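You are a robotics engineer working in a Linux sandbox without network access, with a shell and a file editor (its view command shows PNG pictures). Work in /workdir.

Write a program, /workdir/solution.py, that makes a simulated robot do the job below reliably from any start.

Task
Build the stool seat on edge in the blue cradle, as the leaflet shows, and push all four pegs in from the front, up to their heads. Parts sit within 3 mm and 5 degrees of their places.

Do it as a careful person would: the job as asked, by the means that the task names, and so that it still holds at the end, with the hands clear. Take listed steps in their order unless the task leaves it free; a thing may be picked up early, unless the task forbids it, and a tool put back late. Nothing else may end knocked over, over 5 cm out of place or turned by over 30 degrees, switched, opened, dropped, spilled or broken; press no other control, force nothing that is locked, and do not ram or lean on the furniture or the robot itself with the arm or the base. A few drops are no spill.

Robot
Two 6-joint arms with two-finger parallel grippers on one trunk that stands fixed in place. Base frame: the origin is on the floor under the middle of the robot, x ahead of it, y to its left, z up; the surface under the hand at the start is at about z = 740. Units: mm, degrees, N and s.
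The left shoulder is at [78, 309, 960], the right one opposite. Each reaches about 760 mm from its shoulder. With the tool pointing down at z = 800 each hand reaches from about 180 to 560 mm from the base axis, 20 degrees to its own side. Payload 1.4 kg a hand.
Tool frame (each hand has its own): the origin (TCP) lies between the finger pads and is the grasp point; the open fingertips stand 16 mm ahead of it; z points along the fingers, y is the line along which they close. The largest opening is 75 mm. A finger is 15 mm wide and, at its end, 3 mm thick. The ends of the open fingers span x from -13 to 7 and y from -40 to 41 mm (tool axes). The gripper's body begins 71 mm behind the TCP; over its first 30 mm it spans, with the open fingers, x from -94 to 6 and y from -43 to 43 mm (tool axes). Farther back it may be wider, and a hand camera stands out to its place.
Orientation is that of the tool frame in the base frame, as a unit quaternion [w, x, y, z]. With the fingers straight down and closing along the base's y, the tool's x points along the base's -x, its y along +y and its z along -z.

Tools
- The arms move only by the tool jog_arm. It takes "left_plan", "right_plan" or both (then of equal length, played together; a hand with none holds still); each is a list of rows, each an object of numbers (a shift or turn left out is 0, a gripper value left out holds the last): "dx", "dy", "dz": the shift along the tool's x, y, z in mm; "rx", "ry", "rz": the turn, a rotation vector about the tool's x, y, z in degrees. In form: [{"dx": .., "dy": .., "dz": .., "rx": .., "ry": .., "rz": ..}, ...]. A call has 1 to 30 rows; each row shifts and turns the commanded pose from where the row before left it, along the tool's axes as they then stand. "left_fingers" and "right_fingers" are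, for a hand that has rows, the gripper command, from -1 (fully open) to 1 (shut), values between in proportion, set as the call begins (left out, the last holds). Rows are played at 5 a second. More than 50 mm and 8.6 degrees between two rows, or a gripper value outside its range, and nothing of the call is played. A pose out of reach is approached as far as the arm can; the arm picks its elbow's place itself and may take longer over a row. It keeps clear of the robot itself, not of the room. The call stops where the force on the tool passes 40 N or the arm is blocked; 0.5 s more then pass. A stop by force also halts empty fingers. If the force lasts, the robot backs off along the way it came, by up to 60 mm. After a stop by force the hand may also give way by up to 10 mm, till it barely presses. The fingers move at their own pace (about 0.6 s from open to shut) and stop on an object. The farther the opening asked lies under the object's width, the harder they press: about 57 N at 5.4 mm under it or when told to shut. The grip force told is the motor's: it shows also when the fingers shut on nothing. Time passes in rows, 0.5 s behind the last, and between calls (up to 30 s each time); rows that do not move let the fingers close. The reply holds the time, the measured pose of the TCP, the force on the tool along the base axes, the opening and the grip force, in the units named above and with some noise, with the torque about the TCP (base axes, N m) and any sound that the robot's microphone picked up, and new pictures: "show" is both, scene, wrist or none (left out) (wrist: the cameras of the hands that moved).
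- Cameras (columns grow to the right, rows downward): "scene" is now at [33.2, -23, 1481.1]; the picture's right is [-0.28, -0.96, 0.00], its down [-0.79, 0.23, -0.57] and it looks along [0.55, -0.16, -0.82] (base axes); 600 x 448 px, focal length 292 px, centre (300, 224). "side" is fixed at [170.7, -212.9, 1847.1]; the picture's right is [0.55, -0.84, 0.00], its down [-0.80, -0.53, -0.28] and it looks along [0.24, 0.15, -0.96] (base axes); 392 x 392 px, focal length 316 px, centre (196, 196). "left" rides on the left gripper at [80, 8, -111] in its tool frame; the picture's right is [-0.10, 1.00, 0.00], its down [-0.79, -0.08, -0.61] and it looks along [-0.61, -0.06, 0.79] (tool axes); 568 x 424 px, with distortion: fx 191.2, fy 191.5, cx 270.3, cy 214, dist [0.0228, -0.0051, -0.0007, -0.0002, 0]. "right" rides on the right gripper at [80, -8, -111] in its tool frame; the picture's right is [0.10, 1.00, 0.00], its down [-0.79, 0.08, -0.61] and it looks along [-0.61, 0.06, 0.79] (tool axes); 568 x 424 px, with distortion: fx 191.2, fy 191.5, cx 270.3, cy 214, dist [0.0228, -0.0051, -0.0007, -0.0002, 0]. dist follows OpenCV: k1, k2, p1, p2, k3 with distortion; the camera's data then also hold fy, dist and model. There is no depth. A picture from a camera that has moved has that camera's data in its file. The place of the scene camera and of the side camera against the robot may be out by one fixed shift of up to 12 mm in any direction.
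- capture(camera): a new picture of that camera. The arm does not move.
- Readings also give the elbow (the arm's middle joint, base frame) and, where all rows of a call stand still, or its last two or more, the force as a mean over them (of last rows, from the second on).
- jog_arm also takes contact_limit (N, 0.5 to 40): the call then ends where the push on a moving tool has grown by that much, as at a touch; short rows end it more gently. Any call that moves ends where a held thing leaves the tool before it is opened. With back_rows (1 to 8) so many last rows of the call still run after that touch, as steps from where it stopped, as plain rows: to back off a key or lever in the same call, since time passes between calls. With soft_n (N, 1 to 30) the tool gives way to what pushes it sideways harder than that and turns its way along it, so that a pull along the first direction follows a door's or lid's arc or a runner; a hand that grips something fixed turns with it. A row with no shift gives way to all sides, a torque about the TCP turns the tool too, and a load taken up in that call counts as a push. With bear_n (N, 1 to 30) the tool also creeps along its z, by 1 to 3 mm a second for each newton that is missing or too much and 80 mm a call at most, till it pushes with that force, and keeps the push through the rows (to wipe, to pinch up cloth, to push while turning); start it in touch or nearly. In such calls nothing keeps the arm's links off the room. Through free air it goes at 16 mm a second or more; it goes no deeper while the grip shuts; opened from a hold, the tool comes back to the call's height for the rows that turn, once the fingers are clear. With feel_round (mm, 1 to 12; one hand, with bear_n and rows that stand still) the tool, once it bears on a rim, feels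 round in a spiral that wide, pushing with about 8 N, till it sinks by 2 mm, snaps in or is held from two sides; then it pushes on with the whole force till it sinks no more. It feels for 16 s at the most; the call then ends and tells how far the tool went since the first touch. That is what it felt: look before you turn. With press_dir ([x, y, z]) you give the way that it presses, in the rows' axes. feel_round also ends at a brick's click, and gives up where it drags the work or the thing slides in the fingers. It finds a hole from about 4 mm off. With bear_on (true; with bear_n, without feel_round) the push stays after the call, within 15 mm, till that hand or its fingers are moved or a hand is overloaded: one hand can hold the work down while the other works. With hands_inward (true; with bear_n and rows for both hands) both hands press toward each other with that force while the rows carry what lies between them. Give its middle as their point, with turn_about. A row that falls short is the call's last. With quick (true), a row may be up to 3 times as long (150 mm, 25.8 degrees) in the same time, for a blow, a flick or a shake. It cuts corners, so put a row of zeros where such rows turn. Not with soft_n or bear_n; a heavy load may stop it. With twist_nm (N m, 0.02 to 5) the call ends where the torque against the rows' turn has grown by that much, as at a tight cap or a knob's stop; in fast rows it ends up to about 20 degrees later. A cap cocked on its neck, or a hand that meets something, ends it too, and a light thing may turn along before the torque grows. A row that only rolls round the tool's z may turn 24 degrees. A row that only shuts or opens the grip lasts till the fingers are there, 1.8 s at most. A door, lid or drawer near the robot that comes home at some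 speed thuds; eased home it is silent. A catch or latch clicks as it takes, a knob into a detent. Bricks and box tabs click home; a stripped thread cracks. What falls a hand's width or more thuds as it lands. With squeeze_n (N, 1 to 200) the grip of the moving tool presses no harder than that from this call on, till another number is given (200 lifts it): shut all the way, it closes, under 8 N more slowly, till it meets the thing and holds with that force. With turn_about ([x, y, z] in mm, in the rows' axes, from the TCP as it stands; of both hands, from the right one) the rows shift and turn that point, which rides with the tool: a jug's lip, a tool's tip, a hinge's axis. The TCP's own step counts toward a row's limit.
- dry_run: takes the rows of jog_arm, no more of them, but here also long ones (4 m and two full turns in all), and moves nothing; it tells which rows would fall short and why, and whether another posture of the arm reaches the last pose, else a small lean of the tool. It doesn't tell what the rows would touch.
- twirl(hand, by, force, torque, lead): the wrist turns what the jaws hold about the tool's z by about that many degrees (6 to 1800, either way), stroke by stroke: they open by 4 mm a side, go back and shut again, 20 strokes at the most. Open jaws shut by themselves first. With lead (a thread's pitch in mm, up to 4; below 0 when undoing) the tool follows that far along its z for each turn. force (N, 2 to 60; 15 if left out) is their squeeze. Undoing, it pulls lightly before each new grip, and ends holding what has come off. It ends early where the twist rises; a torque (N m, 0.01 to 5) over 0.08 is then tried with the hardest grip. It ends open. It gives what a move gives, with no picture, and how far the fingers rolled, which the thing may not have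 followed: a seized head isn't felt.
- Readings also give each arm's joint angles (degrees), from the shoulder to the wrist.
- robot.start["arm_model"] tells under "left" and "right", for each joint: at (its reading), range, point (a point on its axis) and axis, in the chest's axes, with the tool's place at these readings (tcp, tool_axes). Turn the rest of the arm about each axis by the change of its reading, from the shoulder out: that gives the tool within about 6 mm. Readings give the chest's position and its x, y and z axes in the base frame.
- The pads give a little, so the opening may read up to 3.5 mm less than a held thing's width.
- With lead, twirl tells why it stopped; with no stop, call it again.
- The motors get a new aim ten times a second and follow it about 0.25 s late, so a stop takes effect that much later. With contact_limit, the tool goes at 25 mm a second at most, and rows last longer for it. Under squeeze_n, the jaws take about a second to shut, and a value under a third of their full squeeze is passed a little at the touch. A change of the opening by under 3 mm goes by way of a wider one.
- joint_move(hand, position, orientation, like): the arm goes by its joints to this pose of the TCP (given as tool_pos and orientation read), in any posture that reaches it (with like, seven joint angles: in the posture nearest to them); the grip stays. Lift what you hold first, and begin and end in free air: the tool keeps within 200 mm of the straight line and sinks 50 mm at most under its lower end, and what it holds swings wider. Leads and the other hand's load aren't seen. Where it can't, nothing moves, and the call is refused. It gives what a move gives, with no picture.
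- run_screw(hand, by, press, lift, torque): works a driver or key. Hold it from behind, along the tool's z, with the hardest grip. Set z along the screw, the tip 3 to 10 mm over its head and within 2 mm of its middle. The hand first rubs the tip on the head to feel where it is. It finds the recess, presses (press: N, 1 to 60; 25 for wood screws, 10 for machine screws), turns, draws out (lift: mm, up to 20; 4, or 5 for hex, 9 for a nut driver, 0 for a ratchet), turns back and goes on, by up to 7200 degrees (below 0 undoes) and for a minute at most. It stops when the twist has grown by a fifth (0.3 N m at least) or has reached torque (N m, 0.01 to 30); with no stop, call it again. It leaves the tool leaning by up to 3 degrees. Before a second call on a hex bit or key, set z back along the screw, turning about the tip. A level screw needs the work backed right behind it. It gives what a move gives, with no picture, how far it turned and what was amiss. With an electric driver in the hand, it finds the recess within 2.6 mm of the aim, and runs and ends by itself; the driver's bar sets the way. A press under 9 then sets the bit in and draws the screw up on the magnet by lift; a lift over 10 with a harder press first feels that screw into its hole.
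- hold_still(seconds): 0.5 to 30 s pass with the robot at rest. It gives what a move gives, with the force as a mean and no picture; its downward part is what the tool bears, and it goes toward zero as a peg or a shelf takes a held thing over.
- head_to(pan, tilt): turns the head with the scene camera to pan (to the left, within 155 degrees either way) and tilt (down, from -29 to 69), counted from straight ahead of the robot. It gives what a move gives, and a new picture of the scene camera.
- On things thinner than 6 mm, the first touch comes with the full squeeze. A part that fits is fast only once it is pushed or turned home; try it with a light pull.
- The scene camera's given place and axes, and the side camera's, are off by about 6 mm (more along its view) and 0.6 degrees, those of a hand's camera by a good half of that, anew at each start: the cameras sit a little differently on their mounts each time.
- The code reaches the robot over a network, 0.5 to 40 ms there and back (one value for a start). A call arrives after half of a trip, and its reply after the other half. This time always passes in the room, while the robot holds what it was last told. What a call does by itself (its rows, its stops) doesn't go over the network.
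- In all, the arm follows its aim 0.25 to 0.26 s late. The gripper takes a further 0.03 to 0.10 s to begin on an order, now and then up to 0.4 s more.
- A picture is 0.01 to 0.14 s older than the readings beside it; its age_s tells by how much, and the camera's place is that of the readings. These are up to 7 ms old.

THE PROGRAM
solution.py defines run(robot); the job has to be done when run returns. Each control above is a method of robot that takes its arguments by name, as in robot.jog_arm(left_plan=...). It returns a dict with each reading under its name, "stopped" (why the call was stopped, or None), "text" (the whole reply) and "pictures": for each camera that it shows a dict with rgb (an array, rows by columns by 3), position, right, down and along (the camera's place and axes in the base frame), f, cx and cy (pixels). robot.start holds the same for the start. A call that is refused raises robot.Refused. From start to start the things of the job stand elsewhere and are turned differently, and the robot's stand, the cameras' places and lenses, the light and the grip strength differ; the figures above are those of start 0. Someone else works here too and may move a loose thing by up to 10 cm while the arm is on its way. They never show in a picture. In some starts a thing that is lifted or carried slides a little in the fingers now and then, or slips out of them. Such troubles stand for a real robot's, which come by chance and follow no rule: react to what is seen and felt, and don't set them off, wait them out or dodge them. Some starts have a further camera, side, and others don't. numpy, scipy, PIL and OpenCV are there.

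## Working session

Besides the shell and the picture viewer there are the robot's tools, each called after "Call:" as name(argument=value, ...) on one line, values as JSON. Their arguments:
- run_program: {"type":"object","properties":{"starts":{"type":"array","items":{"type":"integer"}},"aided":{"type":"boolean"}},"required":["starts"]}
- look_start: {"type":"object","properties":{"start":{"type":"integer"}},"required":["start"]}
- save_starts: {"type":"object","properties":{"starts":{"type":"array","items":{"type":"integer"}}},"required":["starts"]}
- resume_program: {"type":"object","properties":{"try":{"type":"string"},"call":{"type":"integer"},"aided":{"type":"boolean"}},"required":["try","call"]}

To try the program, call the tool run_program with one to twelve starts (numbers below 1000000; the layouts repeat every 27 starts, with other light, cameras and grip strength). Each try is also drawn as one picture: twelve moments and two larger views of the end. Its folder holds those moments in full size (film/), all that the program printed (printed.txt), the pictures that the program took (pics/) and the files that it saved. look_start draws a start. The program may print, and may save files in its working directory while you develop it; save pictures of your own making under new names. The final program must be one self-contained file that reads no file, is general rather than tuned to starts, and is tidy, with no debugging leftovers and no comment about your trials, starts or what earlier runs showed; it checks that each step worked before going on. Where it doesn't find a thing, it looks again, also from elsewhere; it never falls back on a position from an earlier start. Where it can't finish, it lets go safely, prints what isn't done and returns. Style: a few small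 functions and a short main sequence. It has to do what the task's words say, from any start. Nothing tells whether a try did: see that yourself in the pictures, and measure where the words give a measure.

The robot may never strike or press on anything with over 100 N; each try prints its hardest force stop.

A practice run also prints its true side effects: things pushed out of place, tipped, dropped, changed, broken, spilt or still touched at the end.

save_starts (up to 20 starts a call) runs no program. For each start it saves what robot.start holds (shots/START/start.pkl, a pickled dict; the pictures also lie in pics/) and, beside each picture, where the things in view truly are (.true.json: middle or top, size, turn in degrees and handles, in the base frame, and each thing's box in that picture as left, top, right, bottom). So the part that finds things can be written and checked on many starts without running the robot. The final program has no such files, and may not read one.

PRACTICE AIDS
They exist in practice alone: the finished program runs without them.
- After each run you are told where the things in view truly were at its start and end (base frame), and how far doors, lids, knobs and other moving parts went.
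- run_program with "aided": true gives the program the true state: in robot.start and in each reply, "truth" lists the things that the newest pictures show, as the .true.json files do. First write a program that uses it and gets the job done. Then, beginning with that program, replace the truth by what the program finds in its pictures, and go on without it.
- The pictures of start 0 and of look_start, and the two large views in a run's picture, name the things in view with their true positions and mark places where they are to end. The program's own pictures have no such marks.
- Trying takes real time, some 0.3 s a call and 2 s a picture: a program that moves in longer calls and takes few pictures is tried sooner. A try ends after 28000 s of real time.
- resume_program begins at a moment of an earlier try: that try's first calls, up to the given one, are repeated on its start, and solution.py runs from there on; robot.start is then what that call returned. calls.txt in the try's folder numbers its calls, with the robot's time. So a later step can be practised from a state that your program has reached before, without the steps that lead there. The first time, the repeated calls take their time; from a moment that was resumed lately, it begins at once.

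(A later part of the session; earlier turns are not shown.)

```bash
cd /workdir; cat src/c_tracker.py src/d_arm.py
```

```text
# ---------------------------------------------------------------- fitting models to pictures

def sharpened(image):
    """The picture, crisped up as far as it takes to give all cameras about the same sharpness."""
    def slopes(picture, blur):
        return np.hypot(*np.gradient(cv2.GaussianBlur(picture.mean(2), (0, 0), blur)))

    detail, broad, fine = image - cv2.GaussianBlur(image, (0, 0), 1.3), slopes(image, 2), slopes(image, .5)
    edges = (broad > np.percentile(broad, 95)) & (fine >= .9 * cv2.dilate(fine, np.ones((3, 3))))
    return (image + float(np.clip(2.4 * (2.8 - np.median(fine[edges] / broad[edges])), 0, 2.5)) * detail).clip(0)


class View:
    """A picture, its camera's pose T and the bodies that are known to block its sight."""

    def __init__(self, picture):
        self.image = sharpened(picture['rgb'].astype(np.float32) / 255)
        self.raw = picture['rgb']  #dbg
        axes = np.column_stack([picture[key] for key in ('right', 'down', 'along')])
        self.T = pose(picture['position'], Rotation.from_matrix(axes).as_matrix())
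        self.focal = np.array([picture['f'], picture.get('fy', picture['f'])])
        self.centre = np.array([picture['cx'], picture['cy']])
        self.distortion = picture.get('dist', [0] * 5)
        self.blockers, self.sightings = [], None

    def project(self, points):
        p = apply(inv(self.T), points)
        depth = np.maximum(p[..., 2], 1e-3)
        x, y = p[..., 0] / depth, p[..., 1] / depth
        k1, k2, p1, p2, k3 = self.distortion
        r = np.minimum(x * x + y * y, 4.5)
        g = 1 + r * (k1 + r * (k2 + r * k3))
        return np.stack([x * g + 2 * p1 * x * y + p2 * (r + 2 * x * x),
                         y * g + 2 * p2 * x * y + p1 * (r + 2 * y * y)], -1) * self.focal + self.centre

    def rays(self, pixels):
        flat = ((pixels - self.centre) / self.focal)[:, None]
        flat = cv2.undistortPoints(flat, np.eye(3), np.array(self.distortion, float))[:, 0]
        return np.c_[flat, np.ones(len(flat))] @ self.T[:3, :3].T

    def grain(self):
        """Per pixel a complex number: twice the direction of the edge there, and up to 1 for its clearness."""
        smooth = cv2.GaussianBlur(self.image, (0, 0), .7)
        down, right = np.gradient(smooth - .5 * smooth.mean(2, keepdims=True), axis=(0, 1))
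        field = gaussian_filter(((down - 1j * right) ** 2).sum(2) / (smooth.mean(2) + .05) ** 2, .9)
        return field / (np.abs(field) + .002)

    def tint(self):
        """Per pixel the logarithms of red over green, of green over blue, and of green."""
        return np.log(cv2.GaussianBlur(self.image, (0, 0), 1) + .002) @ [[1, 0, 0], [-1, 1, 1], [0, -1, 0]]

    def at(self, field, pixels):
        column, row = np.moveaxis(np.rint(pixels * self.frames(pixels)[..., None]).astype(int), -1, 0)
        return field[row, column]

    def frames(self, pixels):
        return ((pixels > 3) & (pixels < np.array(self.image.shape[1::-1]) - 4)).all(-1)


def hidden(eye, points, bodies):
    """Which of the points the bodies hide from the eye."""
    result = np.zeros(len(points), bool)
    for shape, T in bodies:
        back = inv(T)
        result[~result] = shape.hides(apply(back, eye), apply(back, points[~result]))
    return result


def outline(view, bodies, others):
    """The bodies' visible edge points, with their pixels, normals in the picture and weights."""
    eye, found = view.T[:3, 3], []
    for number, (shape, T) in enumerate(bodies):
        facing = shape.faces @ np.r_[apply(inv(T), eye), 1] > 0
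        keep = facing.any(1) & ~(facing.all(1) & shape.blunt)
        found.append((apply(T, shape.points[keep]), shape.steps[keep] @ T[:3, :3].T, shape.edge[keep] + 1000 * number))
    points, steps, edge = map(np.concatenate, zip(*found))
    seen = view.frames(view.project(points))
    seen[seen] = ~hidden(eye, points[seen], [*bodies, *others, *view.blockers])
    points, steps, edge = points[seen], steps[seen], edge[seen]
    pixels = view.project(points)
    along = view.project(points + steps / 2) - view.project(points - steps / 2)
    length = norm(along, axis=1) + 1e-9
    normals, weights = along[:, ::-1] * [-1, 1] / length[:, None], np.minimum(length / 3, 1.3)
    a, b = cKDTree(pixels).query_pairs(4, output_type='ndarray').T
    blurred = ((edge[a] != edge[b]) & (np.abs((normals[a] * normals[b]).sum(1)) > .8)
               & (np.abs(((pixels[a] - pixels[b]) * normals[a]).sum(1)) < 2.2))
    weights[np.r_[a[blurred], b[blurred]]] *= .25
    return points, pixels, normals, weights


def nearest_edges(view, pixels, normals, reach):
    """For each half-pixel offset along each normal: the nearest edge in the picture and its strength."""
    offsets = np.arange(-reach - 1.5, reach + 1.6, .5)
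    profile = 0
    for aside in (-1.2, 0, 1.2):
        spots = (pixels + aside * normals[:, ::-1] * [-1, 1])[:, None] + offsets[:, None] * normals[:, None]
        profile += cv2.remap(view.image, spots.astype(np.float32), None, cv2.INTER_CUBIC,
                             borderMode=cv2.BORDER_REPLICATE) / 3
    change = profile[:, 4:] - profile[:, :-4]
    slope = norm(change - .5 * change.mean(2, keepdims=True), axis=2)
    a, b, c, offsets = slope[:, :-2], slope[:, 1:-1], slope[:, 2:], offsets[3:-3]
    contrast = 14.3 * b / (profile[:, 3:-3].mean(2) + .05)
    peak = (b >= a) & (b > c) & (contrast > .3)
    place = np.where(peak, offsets + .25 * (a - c) / np.minimum(a - 2 * b + c, -1e-9), 1e3)
    strength = np.where(peak, contrast ** 2 / (contrast ** 2 + 1), 0)
    rows, index = np.arange(len(pixels))[:, None], np.arange(len(offsets))
    below = np.maximum.accumulate(np.where(peak, index, 0), 1)
    above = np.minimum.accumulate(np.where(peak, index, index[-1])[:, ::-1], 1)[:, ::-1]
    pull = [strength[rows, i] / (1 + (place[rows, i] - offsets) ** 2) for i in (below, above)]
    best = np.where(pull[0] > pull[1], below, above)
    return place[rows, best], strength[rows, best]


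class Fit:
    """The motion that lays bodies on their edges in a view, given its covariance in some frame.

    move: that motion, in the world; twist and cov: the same in the frame, and what is left unsure;
    weight: how much edge should be visible; quality: the share of it that was found.
    """

    def __init__(self, view, bodies, frame, cov, others=(), guesses=200, start=0):
        basis, u = np.linalg.cholesky(cov), np.zeros(6) + start
        self.quality, self.weight, information = 0, 0, np.eye(6)
        for count, scale in ((guesses, 1), (guesses // 5 + 1, .25), (1, 0), (1, 0)):
            move = frame @ twist(basis @ u) @ inv(frame)
            points, pixels, normals, weights = outline(view, [(s, move @ T) for s, T in bodies], others)
            if len(points) < 8:
                break
            self.weight = weights.sum()
            if count > 1 and len(points) > 400:
                some = RNG.choice(len(points), 400, replace=False)
                points, pixels, normals, weights = points[some], pixels[some], normals[some], weights[some]
            nudged = [view.project(points + .01 * (b[:3] + np.cross(np.radians(b[3:]), points)))
                      for b in (adjoint(shift(*(move @ frame)[:3, 3] - frame[:3, 3]) @ frame) @ basis).T]
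            J = 100 * ((np.array(nudged) - pixels) * normals).sum(2).T
            tries = RNG.normal(size=(count, 6)) * scale * (np.arange(count) > 0)[:, None]
            reach = int(np.clip(4 + 2.5 * scale * np.percentile(norm(J, axis=1), 80), 4, 45))
            u, self.quality, information = descend(u, tries, J, weights, *nearest_edges(view, pixels, normals, reach))
        self.twist, self.cov = basis @ u, basis @ inv(information) @ basis.T
        self.move = frame @ twist(self.twist) @ inv(frame)
        self.found = self.weight > 8 and self.quality > .5


class PartFit(Fit):
    """The fit of one small body, whose apparent size is a poor measure of its distance."""

    def __init__(self, view, shape, T, frame, cov, others, guesses=200):
        depth = np.r_[(view.T - T)[:3, 3] @ frame[:3, :3] * .8 / shape.size, 0, 0, 0]
        total = cov + np.outer(depth, depth)
        super().__init__(view, [(shape, T)], frame, total, others, guesses)
        self.raw = self.move @ T  #dbg
        gain = cov @ inv(total)
        self.twist, self.cov = gain @ self.twist, cov - gain @ (total - self.cov) @ gain.T
        self.T = frame @ twist(self.twist) @ inv(frame) @ T


def descend(u, tries, J, weights, place, strength):
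    """Robust least squares from many starting points at once; gives the best of them."""
    rows, middle = np.arange(len(J)), place.shape[1] // 2
    JJ = (J[:, :, None] * J[:, None]).reshape(len(J), -1)
    for width in (4, 3, 2.5, 2, 1.5, 1.2, 1, .8, .8) if len(tries) > 1 else (.8, .7, .6, .6):
        offsets = tries @ J.T
        i = np.clip(np.rint(2 * offsets) + middle, 0, 2 * middle).astype(int)
        miss = place[rows, i] - offsets
        match = weights * strength[rows, i] / (1 + (miss / width) ** 2)
        w = match / (width ** 2 + miss ** 2)
        information = (w @ JJ).reshape(-1, 6, 6) + np.eye(6)
        tries = tries + solve(information, ((w * miss) @ J - tries - u)[..., None])[..., 0]
    best = np.argmax(match.sum(1) - .5 * ((tries + u) ** 2).sum(1))
    return u + tries[best], match[best].sum() / weights.sum(), information[best]


# ---------------------------------------------------------------- the arms

OPEN, EMPTY = 75, 2.5  # the widest opening, and one that is narrower than any part
DRAG = np.array([.47, 1.4, 1.08, 1.3, 1.05, .87])  # how far each joint trails its aim, to begin with
SPRINGS = np.array([40, 40, 40, 5, 5, 5])  # the joints' stiffness in N m per radian
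UNSURE = .6  # the share of a surprise that is put down to the motors' aim, while that is poorly known
RUN_UP = .8  # a joint stops repeatably only after this much travel in one direction
RUN_INS = 18, 12, 7  # and the tool only after a run; the longest one within reach is taken

# An arm's errors: per joint an offset, a backlash, a sag and a passing error; a shift of its base;
# a twist of its tool.
OFFSET, BACKLASH, SAG, PASSING, BASE, TOOL = (slice(a, b) for a, b in
                                              ((0, 6), (6, 12), (12, 18), (18, 24), (24, 27), (27, 33)))
ERROR_SIZES = np.r_[[1.5, 2, 2, 2.5, 2, 3], [.25] * 6, [.7] * 6, [.1, .12, .12, .25, .25, .25], [8] * 3, [1] * 3, [.4] * 3]


def finger_points():
    points = []
    for z in (16, 11, 5, -2, -10, -20, -31, -43, -55, -68):
        x0, x1, thick = (np.interp(-z, -FINGER_SECTIONS[:, 0], column) for column in FINGER_SECTIONS.T[1:])
        points += [(x, y, z) for x in np.linspace(x0, x1, int((x1 - x0) / 11) + 2) for y in (0, thick)]
    return np.array(points)


# The hand as balls (x, y, z, radius): palm, motor and the camera's rod.
FINGER_POINTS = finger_points()
HAND_BALLS = np.array([(x, y, -86, 18) for x in (-80, -56, -32, -8) for y in (-30, -10, 10, 30)]
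                      + [(-44, 0, -120, 35), (-44, 0, -155, 30), (10, 0, -130, 10), (35, 0, -130, 10), (60, 0, -125, 10)])
# The robot's own body as boxes: pedestal, plate, a margin before it, the head's pole and the arms' feet.
TRUNK = np.array([[(-200, -205, 0), (154, 205, 805)], [(-200, -425, 805), (156, 425, 882)],
                  [(0, -425, 835), (168, 425, 862)], [(-200, -90, 882), (55, 90, 1600)],
                  [(0, 240, 882), (120, 360, 1000)], [(0, -360, 882), (120, -240, 1000)]])
BERTH = 37  # the robot does not take a hand's camera nearer to its pedestal and plate


def hand_bodies(T, width):
    return [(PALM, T), *((finger, T @ shift(y=s * width / 2)) for s, finger in zip(SIDES, FINGERS))]


def with_radius(points, radius):
    return np.c_[points, np.full(len(points), radius)]


def eased(path):
    """The path without its first point, and slowing down at its end."""
    path = list(path)
    for k in range(2):
        if np.abs(path[-1] - path[-2]).max() > .6:
            path.insert(-1, .3 * path[-2] + .7 * path[-1])
    return path[1:]


class Arm:
    """One arm. Joint angles q and poses are true ones, as far as its errors have been learned."""

    def __init__(self, robot, name):
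        self.robot, self.name = robot, name
        start, model = robot.start, robot.start['arm_model'][name]
        chest = pose(start['chest position'], Rotation.from_matrix(np.transpose(start['chest axes'])).as_matrix())
        self.used = np.diff(model['range'])[:, 0] > 0
        self.zero, self.limits, pivots, axes = (np.array(model[key])[self.used] for key in ('at', 'range', 'point', 'axis'))
        self.pivots, self.axes = apply(chest, pivots), axes @ chest[:3, :3].T / norm(axes, axis=1)[:, None]
        self.screws = np.zeros((6, 4, 4))
        self.screws[:, :3, :3] = np.cross(np.eye(3), self.axes[:, None])
        self.screws[:, :3, 3] = np.cross(self.pivots, self.axes)
        self.rest = chest @ pose(model['tcp'], Rotation.from_matrix(np.transpose(model['tool_axes'])).as_matrix())
        self.errors, self.cov = np.zeros(len(ERROR_SIZES)), np.diag(ERROR_SIZES ** 2)
        self.side, self.bias, self.drag = np.zeros(6), np.zeros(6), DRAG.copy()
        self.read(start)
        self.aim, self.unsure = self.reading.copy(), UNSURE
        self.mount = inv(self.chain(self.reading)[0]) @ View(start['pictures'][name]).T
        self.lens, self.berth = self.mount[:3, 3], BERTH  # where the robot takes its camera to be, and how far from its body
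        self.held, self.grip, self.grip_cov = None, EYE, None  # the part in the hand, and its pose in the tool's axes
        self.way_out = None  # the shift that takes the hand clear of what it works on

    def chain(self, q):
        """The tool's pose, the joints' pivots, and the tool's twist (own axes) per degree of each joint."""
        angles = np.radians(q - self.zero)[:, None, None]
        turns = EYE + np.sin(angles) * self.screws + (1 - np.cos(angles)) * (self.screws @ self.screws)
        links = np.array(list(itertools.accumulate(turns, np.matmul)))
        T = links[-1] @ self.rest
        pivots = (links[:, :3, :3] @ self.pivots[..., None])[..., 0] + links[:, :3, 3]
        axes = (links[:, :3, :3] @ self.axes[..., None])[..., 0] @ T[:3, :3]
        return T, pivots, np.hstack([np.radians(np.cross(axes, (T[:3, 3] - pivots) @ T[:3, :3])), axes]).T

    def invert(self, goal, q):
        """The joint angles nearest to q for that pose of the bare chain, and by how much they miss it."""
        scale = np.array([1, 1, 1, 3, 3, 3])
        for _ in range(25):
            T, _, J = self.chain(q)
            step = inv(T) @ goal
            miss = np.r_[step[:3, 3], np.degrees(cv2.Rodrigues(step[:3, :3])[0][:, 0])] * scale
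            J = J * scale[:, None]
            change = solve(J.T @ J + .01 * np.eye(6), J.T @ miss)
            before, q = q, np.clip(q + change / max(1, np.abs(change).max() / 25), *self.limits.T)
            if np.abs(q - before).max() < 1e-3:
                break
        return q, norm(miss)

    def read(self, reply):
        w, *xyz = reply[self.name + '_orientation']
        T = pose(reply[self.name + '_tool_pos'], Rotation.from_quat([*xyz, w]).as_matrix())
        rounded = np.array(reply[self.name + '_joint angles'])[self.used]
        rough, _, J = self.chain(rounded)
        self.reading = rounded + solve(J.T @ J + 10 * np.eye(6), J.T @ untwist(inv(rough) @ T))
        self.width = reply[self.name + '_width']

    def burden(self, q):
        """A measure of the hand's weight on each joint."""
        T, _, J = self.chain(q)
        return T[2, :3] @ (J[:3] + np.radians(np.cross(J[3:].T, [-40, 0, -90])).T) / 5

    def error_terms(self, q):
        """The matrix that turns the error parameters into errors of the joint angles."""
        return np.hstack([np.eye(6), np.diag(self.side), np.diag(self.burden(q)), np.eye(6), np.zeros((6, 9))])

    def lead(self, q):
        """How far the motors must aim beyond where the joints are to stop; the shoulder drags more under a load."""
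        burden = self.burden(q)
        return self.side * self.drag * np.r_[1, .2 + .64 * abs(burden[1]), np.ones(4)] + .14 * burden + self.bias

    @property
    def q(self):
        return self.reading + self.error_terms(self.reading) @ self.errors

    def place(self, q):
        return shift(*self.errors[BASE]) @ self.chain(q)[0] @ twist(self.errors[TOOL])

    @property
    def T(self):
        return self.place(self.q)

    def reach(self, T, near=None):
        """The joint angles for a pose of the tool, or None where it is out of reach."""
        goal = shift(*-self.errors[BASE]) @ T @ inv(twist(self.errors[TOOL]))
        if near is None:
            wrist, rest = (apply(P, (-44, 0, -170)) - self.pivots[0] for P in (goal, self.rest))
            swing = np.degrees(np.arctan2(wrist[1], wrist[0]) - np.arctan2(rest[1], rest[0]))
            near = np.r_[self.zero[0] + swing * self.axes[0, 2], 20, 80, 20, 90, 0]
        q, miss = self.invert(goal, near)
        return q if miss < .3 and self.leeway(q) > 0 else None

    def leeway(self, q):
        """How far the joints are from their ends, from a stretched elbow and from a wrist right over the shoulder."""
        reading, radius = q - self.errors[OFFSET], norm((self.chain(q)[1][3] - self.pivots[0])[:2])
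        return min(*reading - self.limits[:, 0] - 2.5, *self.limits[:, 1] - reading - 2.5, q[1] + 25, 2 * q[2] - 34, radius / 4 - 25)

    def sensitivity(self):
        """The tool's twist per unit of each error parameter."""
        T, _, J = self.chain(self.q)
        H = J @ self.error_terms(self.reading)
        H[:3, BASE], H[:, TOOL] = T[:3, :3].T, np.eye(6)
        return H

    def doubt(self):
        H = self.sensitivity()
        return H @ self.cov @ H.T

    def calibrate(self, fit):
        """Takes in a fit of fixed things that was made in the tool's frame with self.doubt()."""
        doubt = self.doubt()
        gain = self.cov @ self.sensitivity().T @ inv(doubt)
        self.errors += gain @ untwist(inv(twist(fit.twist)))
        self.cov -= gain @ (doubt - fit.cov) @ gain.T

    def forget(self, share):
        """Lets the passing errors fade by that share, and the offsets drift a little."""
        keep = np.ones(len(self.errors))
        keep[PASSING] = 1 - share
        self.errors *= keep
        self.cov = self.cov * keep * keep[:, None] + np.diag((1 - keep ** 2) * ERROR_SIZES ** 2)
        self.cov[OFFSET, OFFSET] += .02 * share ** 2 * np.eye(6)

    def hand_balls(self, width, T, fine=False):
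        """The hand at pose T as balls (x, y, z, radius)."""
        points = np.vstack([(FINGER_POINTS + (0, width / 2, 0)) * (1, s, 1) for s in SIDES])
        fingers = with_radius(points, 0) if fine else with_radius(points[::5], 6)
        balls = np.vstack([fingers, HAND_BALLS, [*self.mount[:3, 3] + (3, 0, -6), 20]])
        return np.c_[apply(T, balls[:, :3]), balls[:, 3]]

    def balls(self, q, width=None, load=True, fine=False):
        """The arm from the elbow on, its hand and its load as balls."""
        T, pivots = self.place(q), self.chain(q)[1] + self.errors[BASE]
        balls = [self.hand_balls(self.width if width is None else width, T, fine),
                 with_radius(np.vstack([np.linspace(pivots[2], pivots[3], 6), pivots[4]]), 48)]
        if load and self.held:
            balls.append(with_radius(apply(T @ self.grip, self.held.shape.points[::5 if fine else 20]), 0))
        return np.vstack(balls)

    def intrusion(self, reading, berth=BERTH):
        """How much further ahead the camera would have to be to keep its berth from the robot's body."""
        lens = apply(self.chain(reading)[0], self.lens)
        aside = norm((lens - lens.clip(TRUNK[:2, 0], TRUNK[:2, 1]))[:, 1:], axis=1)
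        near = aside < berth
        return max([0, *TRUNK[:2, 1, 0][near] + np.sqrt(berth ** 2 - aside[near] ** 2) - lens[0]])

    def shy(self, aim):
        """The aim, shifted ahead where its lead would take the camera too near the robot's body."""
        ahead = self.intrusion(aim, self.berth)
        return self.invert(shift(x=ahead) @ self.chain(aim)[0], aim)[0] if 0 < ahead < self.berth else aim

    def play(self, aims, **options):
        """Sends the motors through these joint aims."""
        path = [self.aim]
        for aim in np.clip(aims, *(self.limits + (.5, -.5)).T):
            step = untwist(inv(self.chain(path[-1])[0]) @ self.chain(aim)[0])
            path += list(np.linspace(path[-1], aim, int(max(norm(step[:3]) / 45, norm(step[3:]) / 7.5)) + 2)[1:])
        for first in range(0, len(path) - 1, 30):
            piece = path[first:first + 31]
            steps = [untwist(inv(self.chain(a)[0]) @ self.chain(b)[0]) for a, b in zip(piece, piece[1:])]
            rows = [dict(zip(('dx', 'dy', 'dz', 'rx', 'ry', 'rz'), step.tolist())) for step in steps]
            reply = self.robot.jog_arm(**{self.name + '_plan': rows}, **options)
            self.read(reply)
            self.aim = piece[-1]
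            short = any('out of reach' in key for key in reply)
            self.berth += 4 * ("the robot's body" in reply['text'])
            self.unsure = UNSURE if short or reply['stopped'] else self.unsure
            if reply['stopped'] or any('out of reach' in key for key in reply): log(reply['text'], self.aim, self.reading)  #dbg
            if reply['stopped'] or short and (np.abs(self.aim - self.reading) > DRAG + 3).any():
                self.aim, self.bias, self.side = self.reading.copy(), np.zeros(6), np.zeros(6)
                raise Setback(f"the {self.name} arm stopped: {reply['stopped'] or 'out of reach'}")
        if self.held and self.width < EMPTY:
            raise Setback(f'the {self.name} hand has lost its part')

    def follow(self, path, free=True):
        """Moves through true joint angles, leading each joint by its drag. In free air that is learned."""
        aims, last, run = [], self.q, np.zeros(6)
        path = eased([last, *path])
        for q in path:
            side = np.where(np.abs(q - last) > .05, np.sign(q - last), self.side)
            run = np.where(side == self.side, run, 0) + np.abs(q - last)
            self.side, last = side, q
            aims.append(self.shy(q - self.error_terms(q) @ self.errors + self.lead(q)))
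        travel = np.abs(path[-1] - self.q).max()
        self.play(aims + aims[-1:])
        jlog(self, path, run, free)  #dbg
        if free:
            surprise = (self.aim - self.reading - self.lead(path[-1])) * (run > .6)
            self.drag = np.clip(self.drag + .2 * surprise.clip(-1, 1) * self.side, .6 * DRAG, 1.4 * DRAG)
            if travel > 8:  # nothing was touched, so the motors' aim is not quite where it was thought to be
                self.aim, self.bias = self.aim - self.unsure * (surprise + self.bias), .25 * surprise.clip(-1, 1)
                self.unsure = max(.2, self.unsure / (1 + self.unsure))
            else:
                self.bias = np.clip(self.bias + .3 * surprise, -.6, .6)
        self.forget(min(1, (.15 if free else .6) + travel / 20))

    def line(self, goal, step=12):
        """The joint path that takes the tool straight to the goal."""
        start, path = self.T, [self.q]
        change = untwist(inv(start) @ goal)
        count = int(max(norm(change[:3]) / step, norm(change[3:]) / 4)) + 1
        for k in range(count):
            path.append(self.reach(start @ twist(change * (k + 1) / count), path[-1]))
            if path[-1] is None:
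                raise Setback(f'the {self.name} hand does not reach far enough')
        return path[1:]

    def leave(self):
        """Takes the hand out of what it works on, as far as it reaches with the elbow still bent. Tells if that is clear."""
        offset, self.way_out = self.way_out, None
        for share, bend in ((1, 35), (.8, 30), (.6, 0), (.4, 0)) if offset is not None else ():
            goal = shift(*share * offset) @ self.T
            q = self.reach(goal, self.q)
            if q is not None and q[2] > bend:
                self.follow(self.line(goal, 4), free=False)
                return share > .7
        return offset is None

    def settle(self, goal, way, beyond=0):
        """Runs along the way to the goal, each joint with a run-up; and without a halt so far beyond, where it may touch."""
        for run in RUN_INS:
            q = self.reach(shift(*-run * way) @ goal, self.q)
            if q is not None and not self.intrusion(q - self.errors[OFFSET] + DRAG * np.sign(q - self.q), self.berth):
                break
        start = self.line(shift(*-run * way) @ goal)
        end = self.reach(goal, start[-1])
        if end is None:
            raise Setback(f'the {self.name} hand does not reach far enough')
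        step = end - start[-1]
        side = np.where((np.abs(step) > .2) | (self.side == 0), np.copysign(1, step), self.side)
        run_up = np.linspace(end - side * np.maximum(np.abs(step), RUN_UP), end, 6)
        onward = np.linspace(end, end + step * (step * side > 0) * beyond / run, beyond // 3 + 1)[1:]
        self.follow([*start[:-1], run_up[0], *run_up, *onward], free=not beyond)

    def advance(self, goal):
        """Goes on to a goal close by, perhaps in contact, without turning a joint back by a mere trifle."""
        path = self.line(goal, 2.5)
        step = path[-1] - self.q
        self.follow(np.where((step * self.side < 0) & (np.abs(step) < .3), self.q, path), free=False)

    def shove(self, force, point):
        """Presses briefly with a force at a point, leading each joint as far as its spring needs for that."""
        J, force = self.chain(self.q)[2], force @ self.T[:3, :3]
        torques = force @ np.degrees(J[:3]) + np.cross(apply(inv(self.T), point), force) @ J[3:]
        lead = np.degrees(torques / 1000 / SPRINGS)
        self.play([self.aim + share * lead for share in (.3, .6, 1, 1, .6, .3, 0, 0)])
        self.forget(.8)

    def relax(self):
        """Takes the strain out of the joints, so that the hand does not jump when it lets go."""
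        self.side = np.zeros(6)
        self.play([self.reading + self.lead(self.q)] * 2)

    def fingers(self, width):
        self.play([self.aim] * 4, **{self.name + '_fingers': float(np.clip(1 - 2 * width / OPEN, -1, 1))})
```

```bash
cd /workdir; cat src/e_bench.py src/f_finding.py
```

```text
# ---------------------------------------------------------------- the stool

class Joint:
    """Where a part goes in the cradle, what it goes into and which way, and its leading points.

    The stages tell how far the part has yet to go when these points enter, when it is caught by
    the joint, when the hand may let go of it, and when it counts as home.
    """

    def __init__(self, name, shape, place, hosts, axis, tips, stages):
        self.name, self.shape, self.T, self.hosts = name, shape, shift(*place), hosts
        self.axis, self.tips = np.array(axis, float), np.array(tips, float)
        self.depth, self.caught, self.enough, self.home = stages


RAIL_TIPS = [(0, -PITCH - 15, -15), (0, PITCH + 15, -15)]
SLAT_TIPS = [(0, -15, -109), (0, 15, -109)]
BOTTOM = Joint('bottom rail', RAIL, (0, 0, 48.5), [], -UP, RAIL_TIPS, (27, 5, 2, 2))
SLATS = [Joint(f'{name} slat', SLAT, (0, y, 143.5), [BOTTOM], -UP, SLAT_TIPS, (29, 27.8, 14, 3))
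         for name, y in (('left', PITCH), ('middle', 0), ('right', -PITCH))]
TOP = Joint('top rail', RAIL, (0, 0, 238.5), SLATS, -UP, RAIL_TIPS, (29, 27.8, 14, 2))
PEGS = [Joint(f'{name} peg of the {hosts[0].name}', PEG, hosts[0].T[:3, 3] + (-11.3, y, 0), hosts, (1, 0, 0),
              [(22.5, 0, 0)], (23.2, 15, 8, 1.8))
        for hosts in ([TOP, *SLATS], [BOTTOM]) for name, y in (('left', PITCH), ('right', -PITCH))]
JOINTS = [BOTTOM, *SLATS, TOP, *PEGS]


# ---------------------------------------------------------------- what stands on the bench

BOARD = 9  # the parts boards' height over the table
# Boxes behind the cradle: the foot and the top of the leaning leaflet, and the wall.
BACKDROP = [[(175, -230, 0), (900, 230, 110)], [(220, -230, 0), (900, 230, 290)], [(340, -2000, 0), (900, 2000, 2000)]]


class Part:
    """A thing with its pose T in the world, and the covariance of that pose along the world's axes."""

    def __init__(self, shape, T, cov=None):
        self.shape, self.T, self.cov = shape, T, cov


class Bench:
    """The robot and all that is known of its workplace."""

    def __init__(self, robot):
        self.robot = robot
        self.arms = [Arm(robot, name) for name in ('left', 'right')]
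        self.cradle, self.loose, self.sockets = None, [], []
        self.built = {}  # for each joint that holds its part: how far that still has to go in
        self.surveyed, self.setbacks = False, 0
        self.sway = EYE  # how the work has moved in the cradle

    def other(self, arm):
        return self.arms[arm is self.arms[0]]

    def seat(self, joint):
        return self.sway @ self.cradle.T @ joint.T

    def way(self, joint):
        return self.seat(joint)[:3, :3] @ joint.axis

    def offset(self, joint, T):
        """How far a part at T still has to go in, and how far its leading points are off to the side."""
        off = apply(inv(self.seat(joint)) @ T, joint.tips) - joint.tips
        togo = -off @ joint.axis
        return togo.max(), np.abs(off + togo[:, None] * joint.axis).max()

    def bodies(self, things):
        return [(thing.shape, self.seat(thing) if thing in JOINTS else thing.T) for thing in things]

    def standing(self, *but):
        """The bodies of all things that stand on the bench."""
        return self.bodies(thing for thing in [self.cradle, *self.built, *self.loose, *self.sockets] if thing not in but)

    def loads(self):
        return [(arm.held.shape, arm.T @ arm.grip) for arm in self.arms if arm.held]

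    def needs(self, shape):
        return any(joint.shape is shape and joint not in self.built for joint in JOINTS)

    def missing(self, shape):
        """How many parts of a shape are not accounted for."""
        known = [*self.built, *self.loose, *(arm.held for arm in self.arms if arm.held)]
        return sum(joint.shape is shape for joint in JOINTS) - sum(thing.shape is shape for thing in known)

    def hands(self):
        return [body for arm in self.arms for body in hand_bodies(arm.T, arm.width)]

    def fit(self, view, things, frame, cov):
        """Fits some of the things, moved as one, to a view; from many starts if they may be far off."""
        starts = [0, *RNG.normal(size=(min(80, int(np.trace(cov[:3, :3]) / 15)), 6))] if self.cradle in things else [0]
        bodies, others = self.bodies(things), self.standing(*things) + self.loads()
        fit = max((Fit(view, bodies, frame, cov, others, start=start) for start in starts), key=lambda fit: fit.quality)
        note(view, 'fixed' if self.cradle in things else 'near', fit, [(s, fit.move @ T) for s, T in self.bodies(things)], self.standing(*things) + self.loads())  #dbg
        return fit

    def view(self, arm, steady=True):
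        """A new picture from a hand's camera. The arm is calibrated on the cradle, and on the work if that is steady."""
        reply = self.robot.jog_arm(**{arm.name + '_plan': [{}]}, show='wrist')
        arm.read(reply)
        view = View(reply['pictures'][arm.name])
        view.arm = arm  #dbg
        view.T, view.blockers = arm.T @ arm.mount, self.hands()
        fixed = [self.cradle, *(joint for joint, togo in self.built.items() if steady and togo <= joint.home)]
        fit = self.fit(view, fixed, arm.T, arm.doubt())
        if fit.weight > 40 and fit.quality > (.5 if arm.errors.any() else .73):
            arm.calibrate(fit)
        elif fit.weight > 500 and arm.errors.any():
            self.check_cradle(view, fixed)
        view.T, view.blockers = arm.T @ arm.mount, self.hands()
        return view

    def check_cradle(self, view, fixed):
        """Where the cradle does not show as expected, looks whether it has been pushed or taken elsewhere."""
        fit = self.fit(view, fixed, self.cradle.T, spread(12, 12, 1.5, .3, .5, 4))
        x, y, _, _, _, yaw = fit.twist * (fit.quality > .55)
        if fit.quality < .4 or norm((x, y, 2.5 * yaw)) > 4:
            self.cradle.T = self.cradle.T @ shift(x, y) @ turn(z=yaw)
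            for arm in self.arms:
                arm.cov[BASE, BASE] += 16 * np.eye(3)
            raise Setback('the cradle has been moved')

    def refit(self, view, part):
        """Updates a part's pose from a view, if it shows there about where it is expected."""
        others = self.standing(part) + self.loads()
        fit = PartFit(view, part.shape, part.T, shift(*part.T[:3, 3]), part.cov + spread(1, .4), others)
        note(view, 'part', fit, [(part.shape, fit.raw)], others)  #dbg
        if fit.found:
            part.T, part.cov = fit.T, fit.cov
        return fit.found


class Room:
    """The obstacles for one arm at one moment."""

    def __init__(self, bench, arm, more=(), floor=BOARD, but=(), alone=False, slack=0):
        self.arm, self.cradle, self.slack = arm, bench.cradle.T, slack
        blocks = [(T, bounds) for shape, T in [*bench.standing(*but), *more] for bounds in shape.bounds]
        blocks += [(self.cradle, bounds) for bounds in [[(-2000, -2000, -500), (2000, 2000, floor)], *BACKDROP]]
        blocks += [(shift(*arm.errors[BASE]), bounds) for bounds in TRUNK]
        self.frames = np.array([inv(T @ shift(*np.mean(bounds, 0))) for T, bounds in blocks])
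        self.halves = np.array([np.ptp(bounds, axis=0) / 2 - slack for _, bounds in blocks])
        other = bench.other(arm)
        self.balls = None if alone else other.balls(other.q, load=other.held not in but)

    def gap(self, balls):
        """The least distance of the balls from the things."""
        local = np.abs(self.frames[:, :3, :3] @ balls[:, :3].T + self.frames[:, :3, 3:]) - self.halves[..., None]
        return (norm(local.clip(0), axis=1) + local.max(1).clip(None, 0) - balls[:, 3]).min()

    def clearance(self, q, width=None, load=True):
        gap = self.gap(self.arm.balls(q, width, load, fine=True))
        if self.balls is None:
            return gap
        balls = self.arm.balls(q, width, load)
        apart = norm(balls[:, None, :3] - self.balls[:, :3], axis=2) - balls[:, 3:] - self.balls[:, 3]
        return min(gap, apart.min() - 10)

    def steps(self, a, b, length):
        ends = [self.arm.place(q)[:3, 3] for q in (a, (a + b) / 2, b)]
        count = int(max(norm(np.diff(ends, axis=0), axis=1).sum() / length, np.abs(b - a).max() * 6 / length)) + 1
        return np.linspace(a, b, count + 1)[1:]

    def route(self, goal):
        """A free joint path to the goal, with a wide margin if there is room for that."""
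        for margin in (25, 8):
            corners = self.detour(self.arm.q, goal, margin)
            if corners:
                return np.vstack([self.steps(a, b, 35) for a, b in zip(corners, corners[1:])])
        raise Setback(f'no free way for the {self.arm.name} hand')

    def detour(self, start, goal, margin):
        """The corners of a joint path that is tighter than the margin only near its ends, or None."""
        ends = [(self.arm.place(q)[:3, 3], self.clearance(q) - 2) for q in (start, goal)]

        def free(a, b):
            for q in RNG.permutation(self.steps(a, b, 18)):
                here = self.arm.place(q)[:3, 3]
                if self.clearance(q) < min(margin, *(gap + margin / 125 * norm(here - end) for end, gap in ends)):
                    return False
            return True

        if free(start, goal):
            return [start, goal]
        trees = [[[start]], [[goal]]]
        for attempt in range(600):
            via = start + (goal - start) * RNG.random()
            if attempt % 3:
                via += RNG.normal(size=6) * min(40, 8 + attempt / 4) - (0, 8, 0, 0, 0, 0)
            else:  # the hand drawn back and raised
                via = self.arm.reach(shift(z=RNG.uniform(0, 80)) @ self.arm.place(via) @ shift(z=-RNG.uniform(0, 80)), via)
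            if via is None or self.arm.leeway(via) < 0 or self.clearance(via) < margin:
                continue
            legs = [next((path + [via] for path in tree[:1] + sorted(tree[1:], key=lambda p: norm(p[-1] - via))[:2]
                          if free(path[-1], via)), None) for tree in trees]
            if all(legs):
                return legs[0] + legs[1][-2::-1]
            for tree, leg in zip(trees, legs):
                tree += [leg] if leg else []
        return None


def travel(bench, arm, goal):
    """Takes the tool to a pose, round all obstacles."""
    q = arm.reach(goal)
    if q is None:
        raise Setback(f'the {arm.name} hand does not reach far enough')
    arm.follow(Room(bench, arm).route(q))


# ---------------------------------------------------------------- finding things

TABLE = 740
# Each kind of part: what is seen of it at rest, and its pose over the surface.
RESTS = [(SLAT, STORED_SLAT, shift(z=110)), (SLAT, SLAT, shift(z=7) @ turn(y=90)),
         (RAIL, RAIL, shift(z=15)), (RAIL, RAIL, shift(z=12) @ turn(y=90)), (PEG, PEG, shift(z=7))]
# The tint of each thing, and how much that varies with the light.
TINTS = {CRADLE: ((-.1, -.16, -.55), (.16, .16, .6)), RAIL: ((.17, .36, -.35), (.2, .22, .6)),
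         SLAT: ((.17, .28, -.48), (.15, .17, .5)), PEG: ((.5, .6, -.95), (.2, .24, .75))}
TINTS[STORED_SLAT] = TINTS[SLAT]


def resemblance(view, shape, pixels, along, weights, inner):
    """How well outlines, lengthwise and crosswise alike, and the tint within them match the picture."""
    way = np.exp(2j * np.angle(along))
    share = .5 + .5 * np.cos(np.angle(way) - np.angle((weights * way).sum(-1, keepdims=True)))
    match = view.frames(pixels) * (view.at(view.grain, pixels) * way.conj()).real
    lengthwise, crosswise = ((w * match).sum(-1) / (w.sum(-1) + 1e-9) for w in (weights * share, weights * (1 - share)))
    tint, width = TINTS[shape]
    off = (((view.at(view.tint, inner) - tint) / width) ** 2).sum(-1)
    return np.sqrt(lengthwise.clip(0) * (crosswise + .1).clip(0) * (view.frames(inner) / (1 + off ** 3)).mean(-1))


def likeness(bench, view, part):
    """How much the view shows the part where it is thought to be, and how much of it should show."""
    others, inner = bench.standing(part) + bench.loads(), apply(part.T, part.shape.core)
    _, pixels, normals, weights = outline(view, [(part.shape, part.T)], others)
    inner = inner[~hidden(view.T[:3, 3], inner, others + view.blockers)]
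    if not len(inner):
        return 0, 1e-3
    score = resemblance(view, part.shape, pixels, normals @ (1j, -1), weights, view.project(inner))
    return score * (len(inner) / len(part.shape.core)) ** .4, weights.sum() + 1e-3


def placed(points, places):
    """The points, laid down at each of some places (x, y, z, turn in radians)."""
    flat = points[..., :2] @ (1, 1j) * np.exp(1j * places[:, 3:]) + places[:, :1] + 1j * places[:, 1:2]
    return np.stack([flat.real, flat.imag, points[..., 2] + places[:, 2:3]], -1)


def guess_places(view, points, steps, levels, count=200000):
    """Places that put one of these level edge points on an edge in the picture."""
    eye, pixels = view.T[:3, 3], np.argwhere(np.abs(view.grain) > .4)[:, ::-1]
    along = np.exp(.5j * np.angle(view.at(view.grain, pixels)))
    i, k, z = RNG.integers(len(pixels), size=count), RNG.integers(len(points), size=count), RNG.choice(levels, count)
    a, b = ((eye[:2] + ray[:, :2] * ((points[k, 2] + z - eye[2]) / ray[:, 2].clip(None, -1e-3))[:, None]) @ (1, 1j)
            for ray in (view.rays(pixels + step)[i] for step in (0, np.c_[along.real, along.imag])))
    yaw = np.angle((b - a) * RNG.choice(SIDES, count) / (steps[k, :2] @ (1, 1j)))
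    flat = a - points[k, :2] @ (1, 1j) * np.exp(1j * yaw)
    return np.c_[flat.real, flat.imag, z, yaw]


def candidates(view, shape, rest, levels, possible):
    """The few poses in which a shape at rest looks most like something in the view."""
    points, steps, faces = apply(rest, shape.points), shape.steps @ rest[:3, :3].T, shape.faces @ inv(rest)

    def rate(places, some):
        eye = placed((view.T[:3, 3] - places[:, :3])[:, None], places * (0, 0, 0, -1))[:, 0]
        facing = (np.einsum('nk,sfk->nsf', eye, faces[some, :, :3]) + faces[some, :, 3] > 0).any(2)
        a, b, inner = (view.project(placed(p, places)) for p in (points[some], (points + steps)[some], apply(rest, shape.core)))
        return resemblance(view, shape, a, (b - a) @ (1, 1j), facing * norm(b - a, axis=2), inner)

    upper = (np.abs(steps[:, 2]) < .01) & (faces[..., 2] > .5).any(1)
    places = guess_places(view, points[upper], steps[upper], levels)
    places = places[possible(places[:, :3])][:40000]
    for samples, jitter in ((60, 4), (150, 2), (300, 0)):
        some = RNG.choice(len(points), samples)
        scores = np.concatenate([rate(places[i:i + 4000], some) for i in range(0, len(places), 4000)] + [[]])
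        places = places[np.argsort(-scores)[:(scores > .1).sum()]]
        places = places[np.sort(np.unique(places // (8, 8, 99, .3), axis=0, return_index=True)[1])][:250]
        places = np.vstack([places, *(places + jitter * RNG.normal(size=places.shape) * (1, 1, 0, 1 / shape.size)
                                      for _ in range(9 * (jitter > 0)))])
    apart = [p for i, p in enumerate(places) if (norm(places[:i, :2] - p[:2], axis=1) > 15).all()]
    return [shift(*p[:3]) @ turn(z=np.degrees(p[3])) @ rest for p in apart[:7]]


def resting(shape):
    """The covariance of the pose of a part that has only been glimpsed at rest."""
    return spread(5, 5, 4, *[1.5 if shape is RAIL else .7] * 2, 1.5 + 120 / shape.size)


class Sighting(Part):
    """Something that might be a loose part of some kind."""

    def __init__(self, kind, shape, T):
        super().__init__(shape, T, resting(shape))
        self.kind, self.fitted = kind, {}

    def support(self, bench, views):
        """Its likeness in the views, best and mean alike, and the part as the most telling view shows it."""
        for view in views:
            if view not in self.fitted:
                self.fitted[view] = Part(self.shape, self.T, self.cov + spread(2, .5))
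                bench.refit(view, self.fitted[view])
        scores, weights = np.transpose([likeness(bench, view, self.fitted[view]) for view in views])
        return (scores.max() + np.average(scores, weights=weights)) / 2, self.fitted[views[np.argmax(scores * weights)]]


def sightings(bench, view):
    """Whatever in a view might be a loose part."""
    def on_bench(points):
        x, y, z = apply(inv(bench.cradle.T), points).T
        over_cradle = (np.abs(x) < 70) & (np.abs(y) < 140)
        return (x > -200) & (x < np.where(np.abs(y) < 230, 170, 240)) & (np.abs(y) < 560) & ((z > BOARD + 5) == over_cradle)

    found = [Sighting(kind, shape, T) for kind, shape, rest in RESTS
             if bench.needs(kind) and (kind is not PEG or view.T[2, 3] < TABLE + 550)
             for T in candidates(view, shape, rest, TABLE + np.array([BOARD, BOARD, 20]), on_bench)]
    if BOTTOM not in bench.built:  # a rail may lie askew in the cradle
        found.append(Sighting(RAIL, RAIL, bench.seat(BOTTOM) @ shift(-2, 0, 4) @ turn(y=15)))
    for sighting in found:
        bench.refit(view, sighting)
    return [sighting for sighting in found if likeness(bench, view, sighting)[0] > .2]


def take_stock(bench, views):
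    """Takes those sightings for the loose parts that all views bear out best, and that don't overlap."""
    bench.sockets = [socket for socket in bench.sockets if all(norm((part.T - socket.T)[:3, 3]) > 25 for part in bench.loose)]
    bench.loose, options = [], []
    for view in views:
        view.sightings = sightings(bench, view) if view.sightings is None else view.sightings
        options += view.sightings
    while True:
        taken = bench.bodies([bench.cradle, *bench.built, *bench.loose])
        options = [option for option in options if bench.missing(option.kind) > 0 and not any(
            shape.holds(apply(inv(T) @ option.T, option.shape.core)).any() for shape, T in taken)]
        best = least((-score - .2 * (option.shape is STORED_SLAT), option, part) for option in options
                     for score, part in [option.support(bench, views)] if score > .31)
        if not best:
            return
        _, option, part = best
        options.remove(option)
        bench.loose.append(Part(option.kind, part.T, part.cov))
        bench.loose[-1].score = -best[0] - .2 * (part.shape is STORED_SLAT)  #dbg
        if option.shape is STORED_SLAT:
            bench.sockets.append(Part(SOCKET, part.T))
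```

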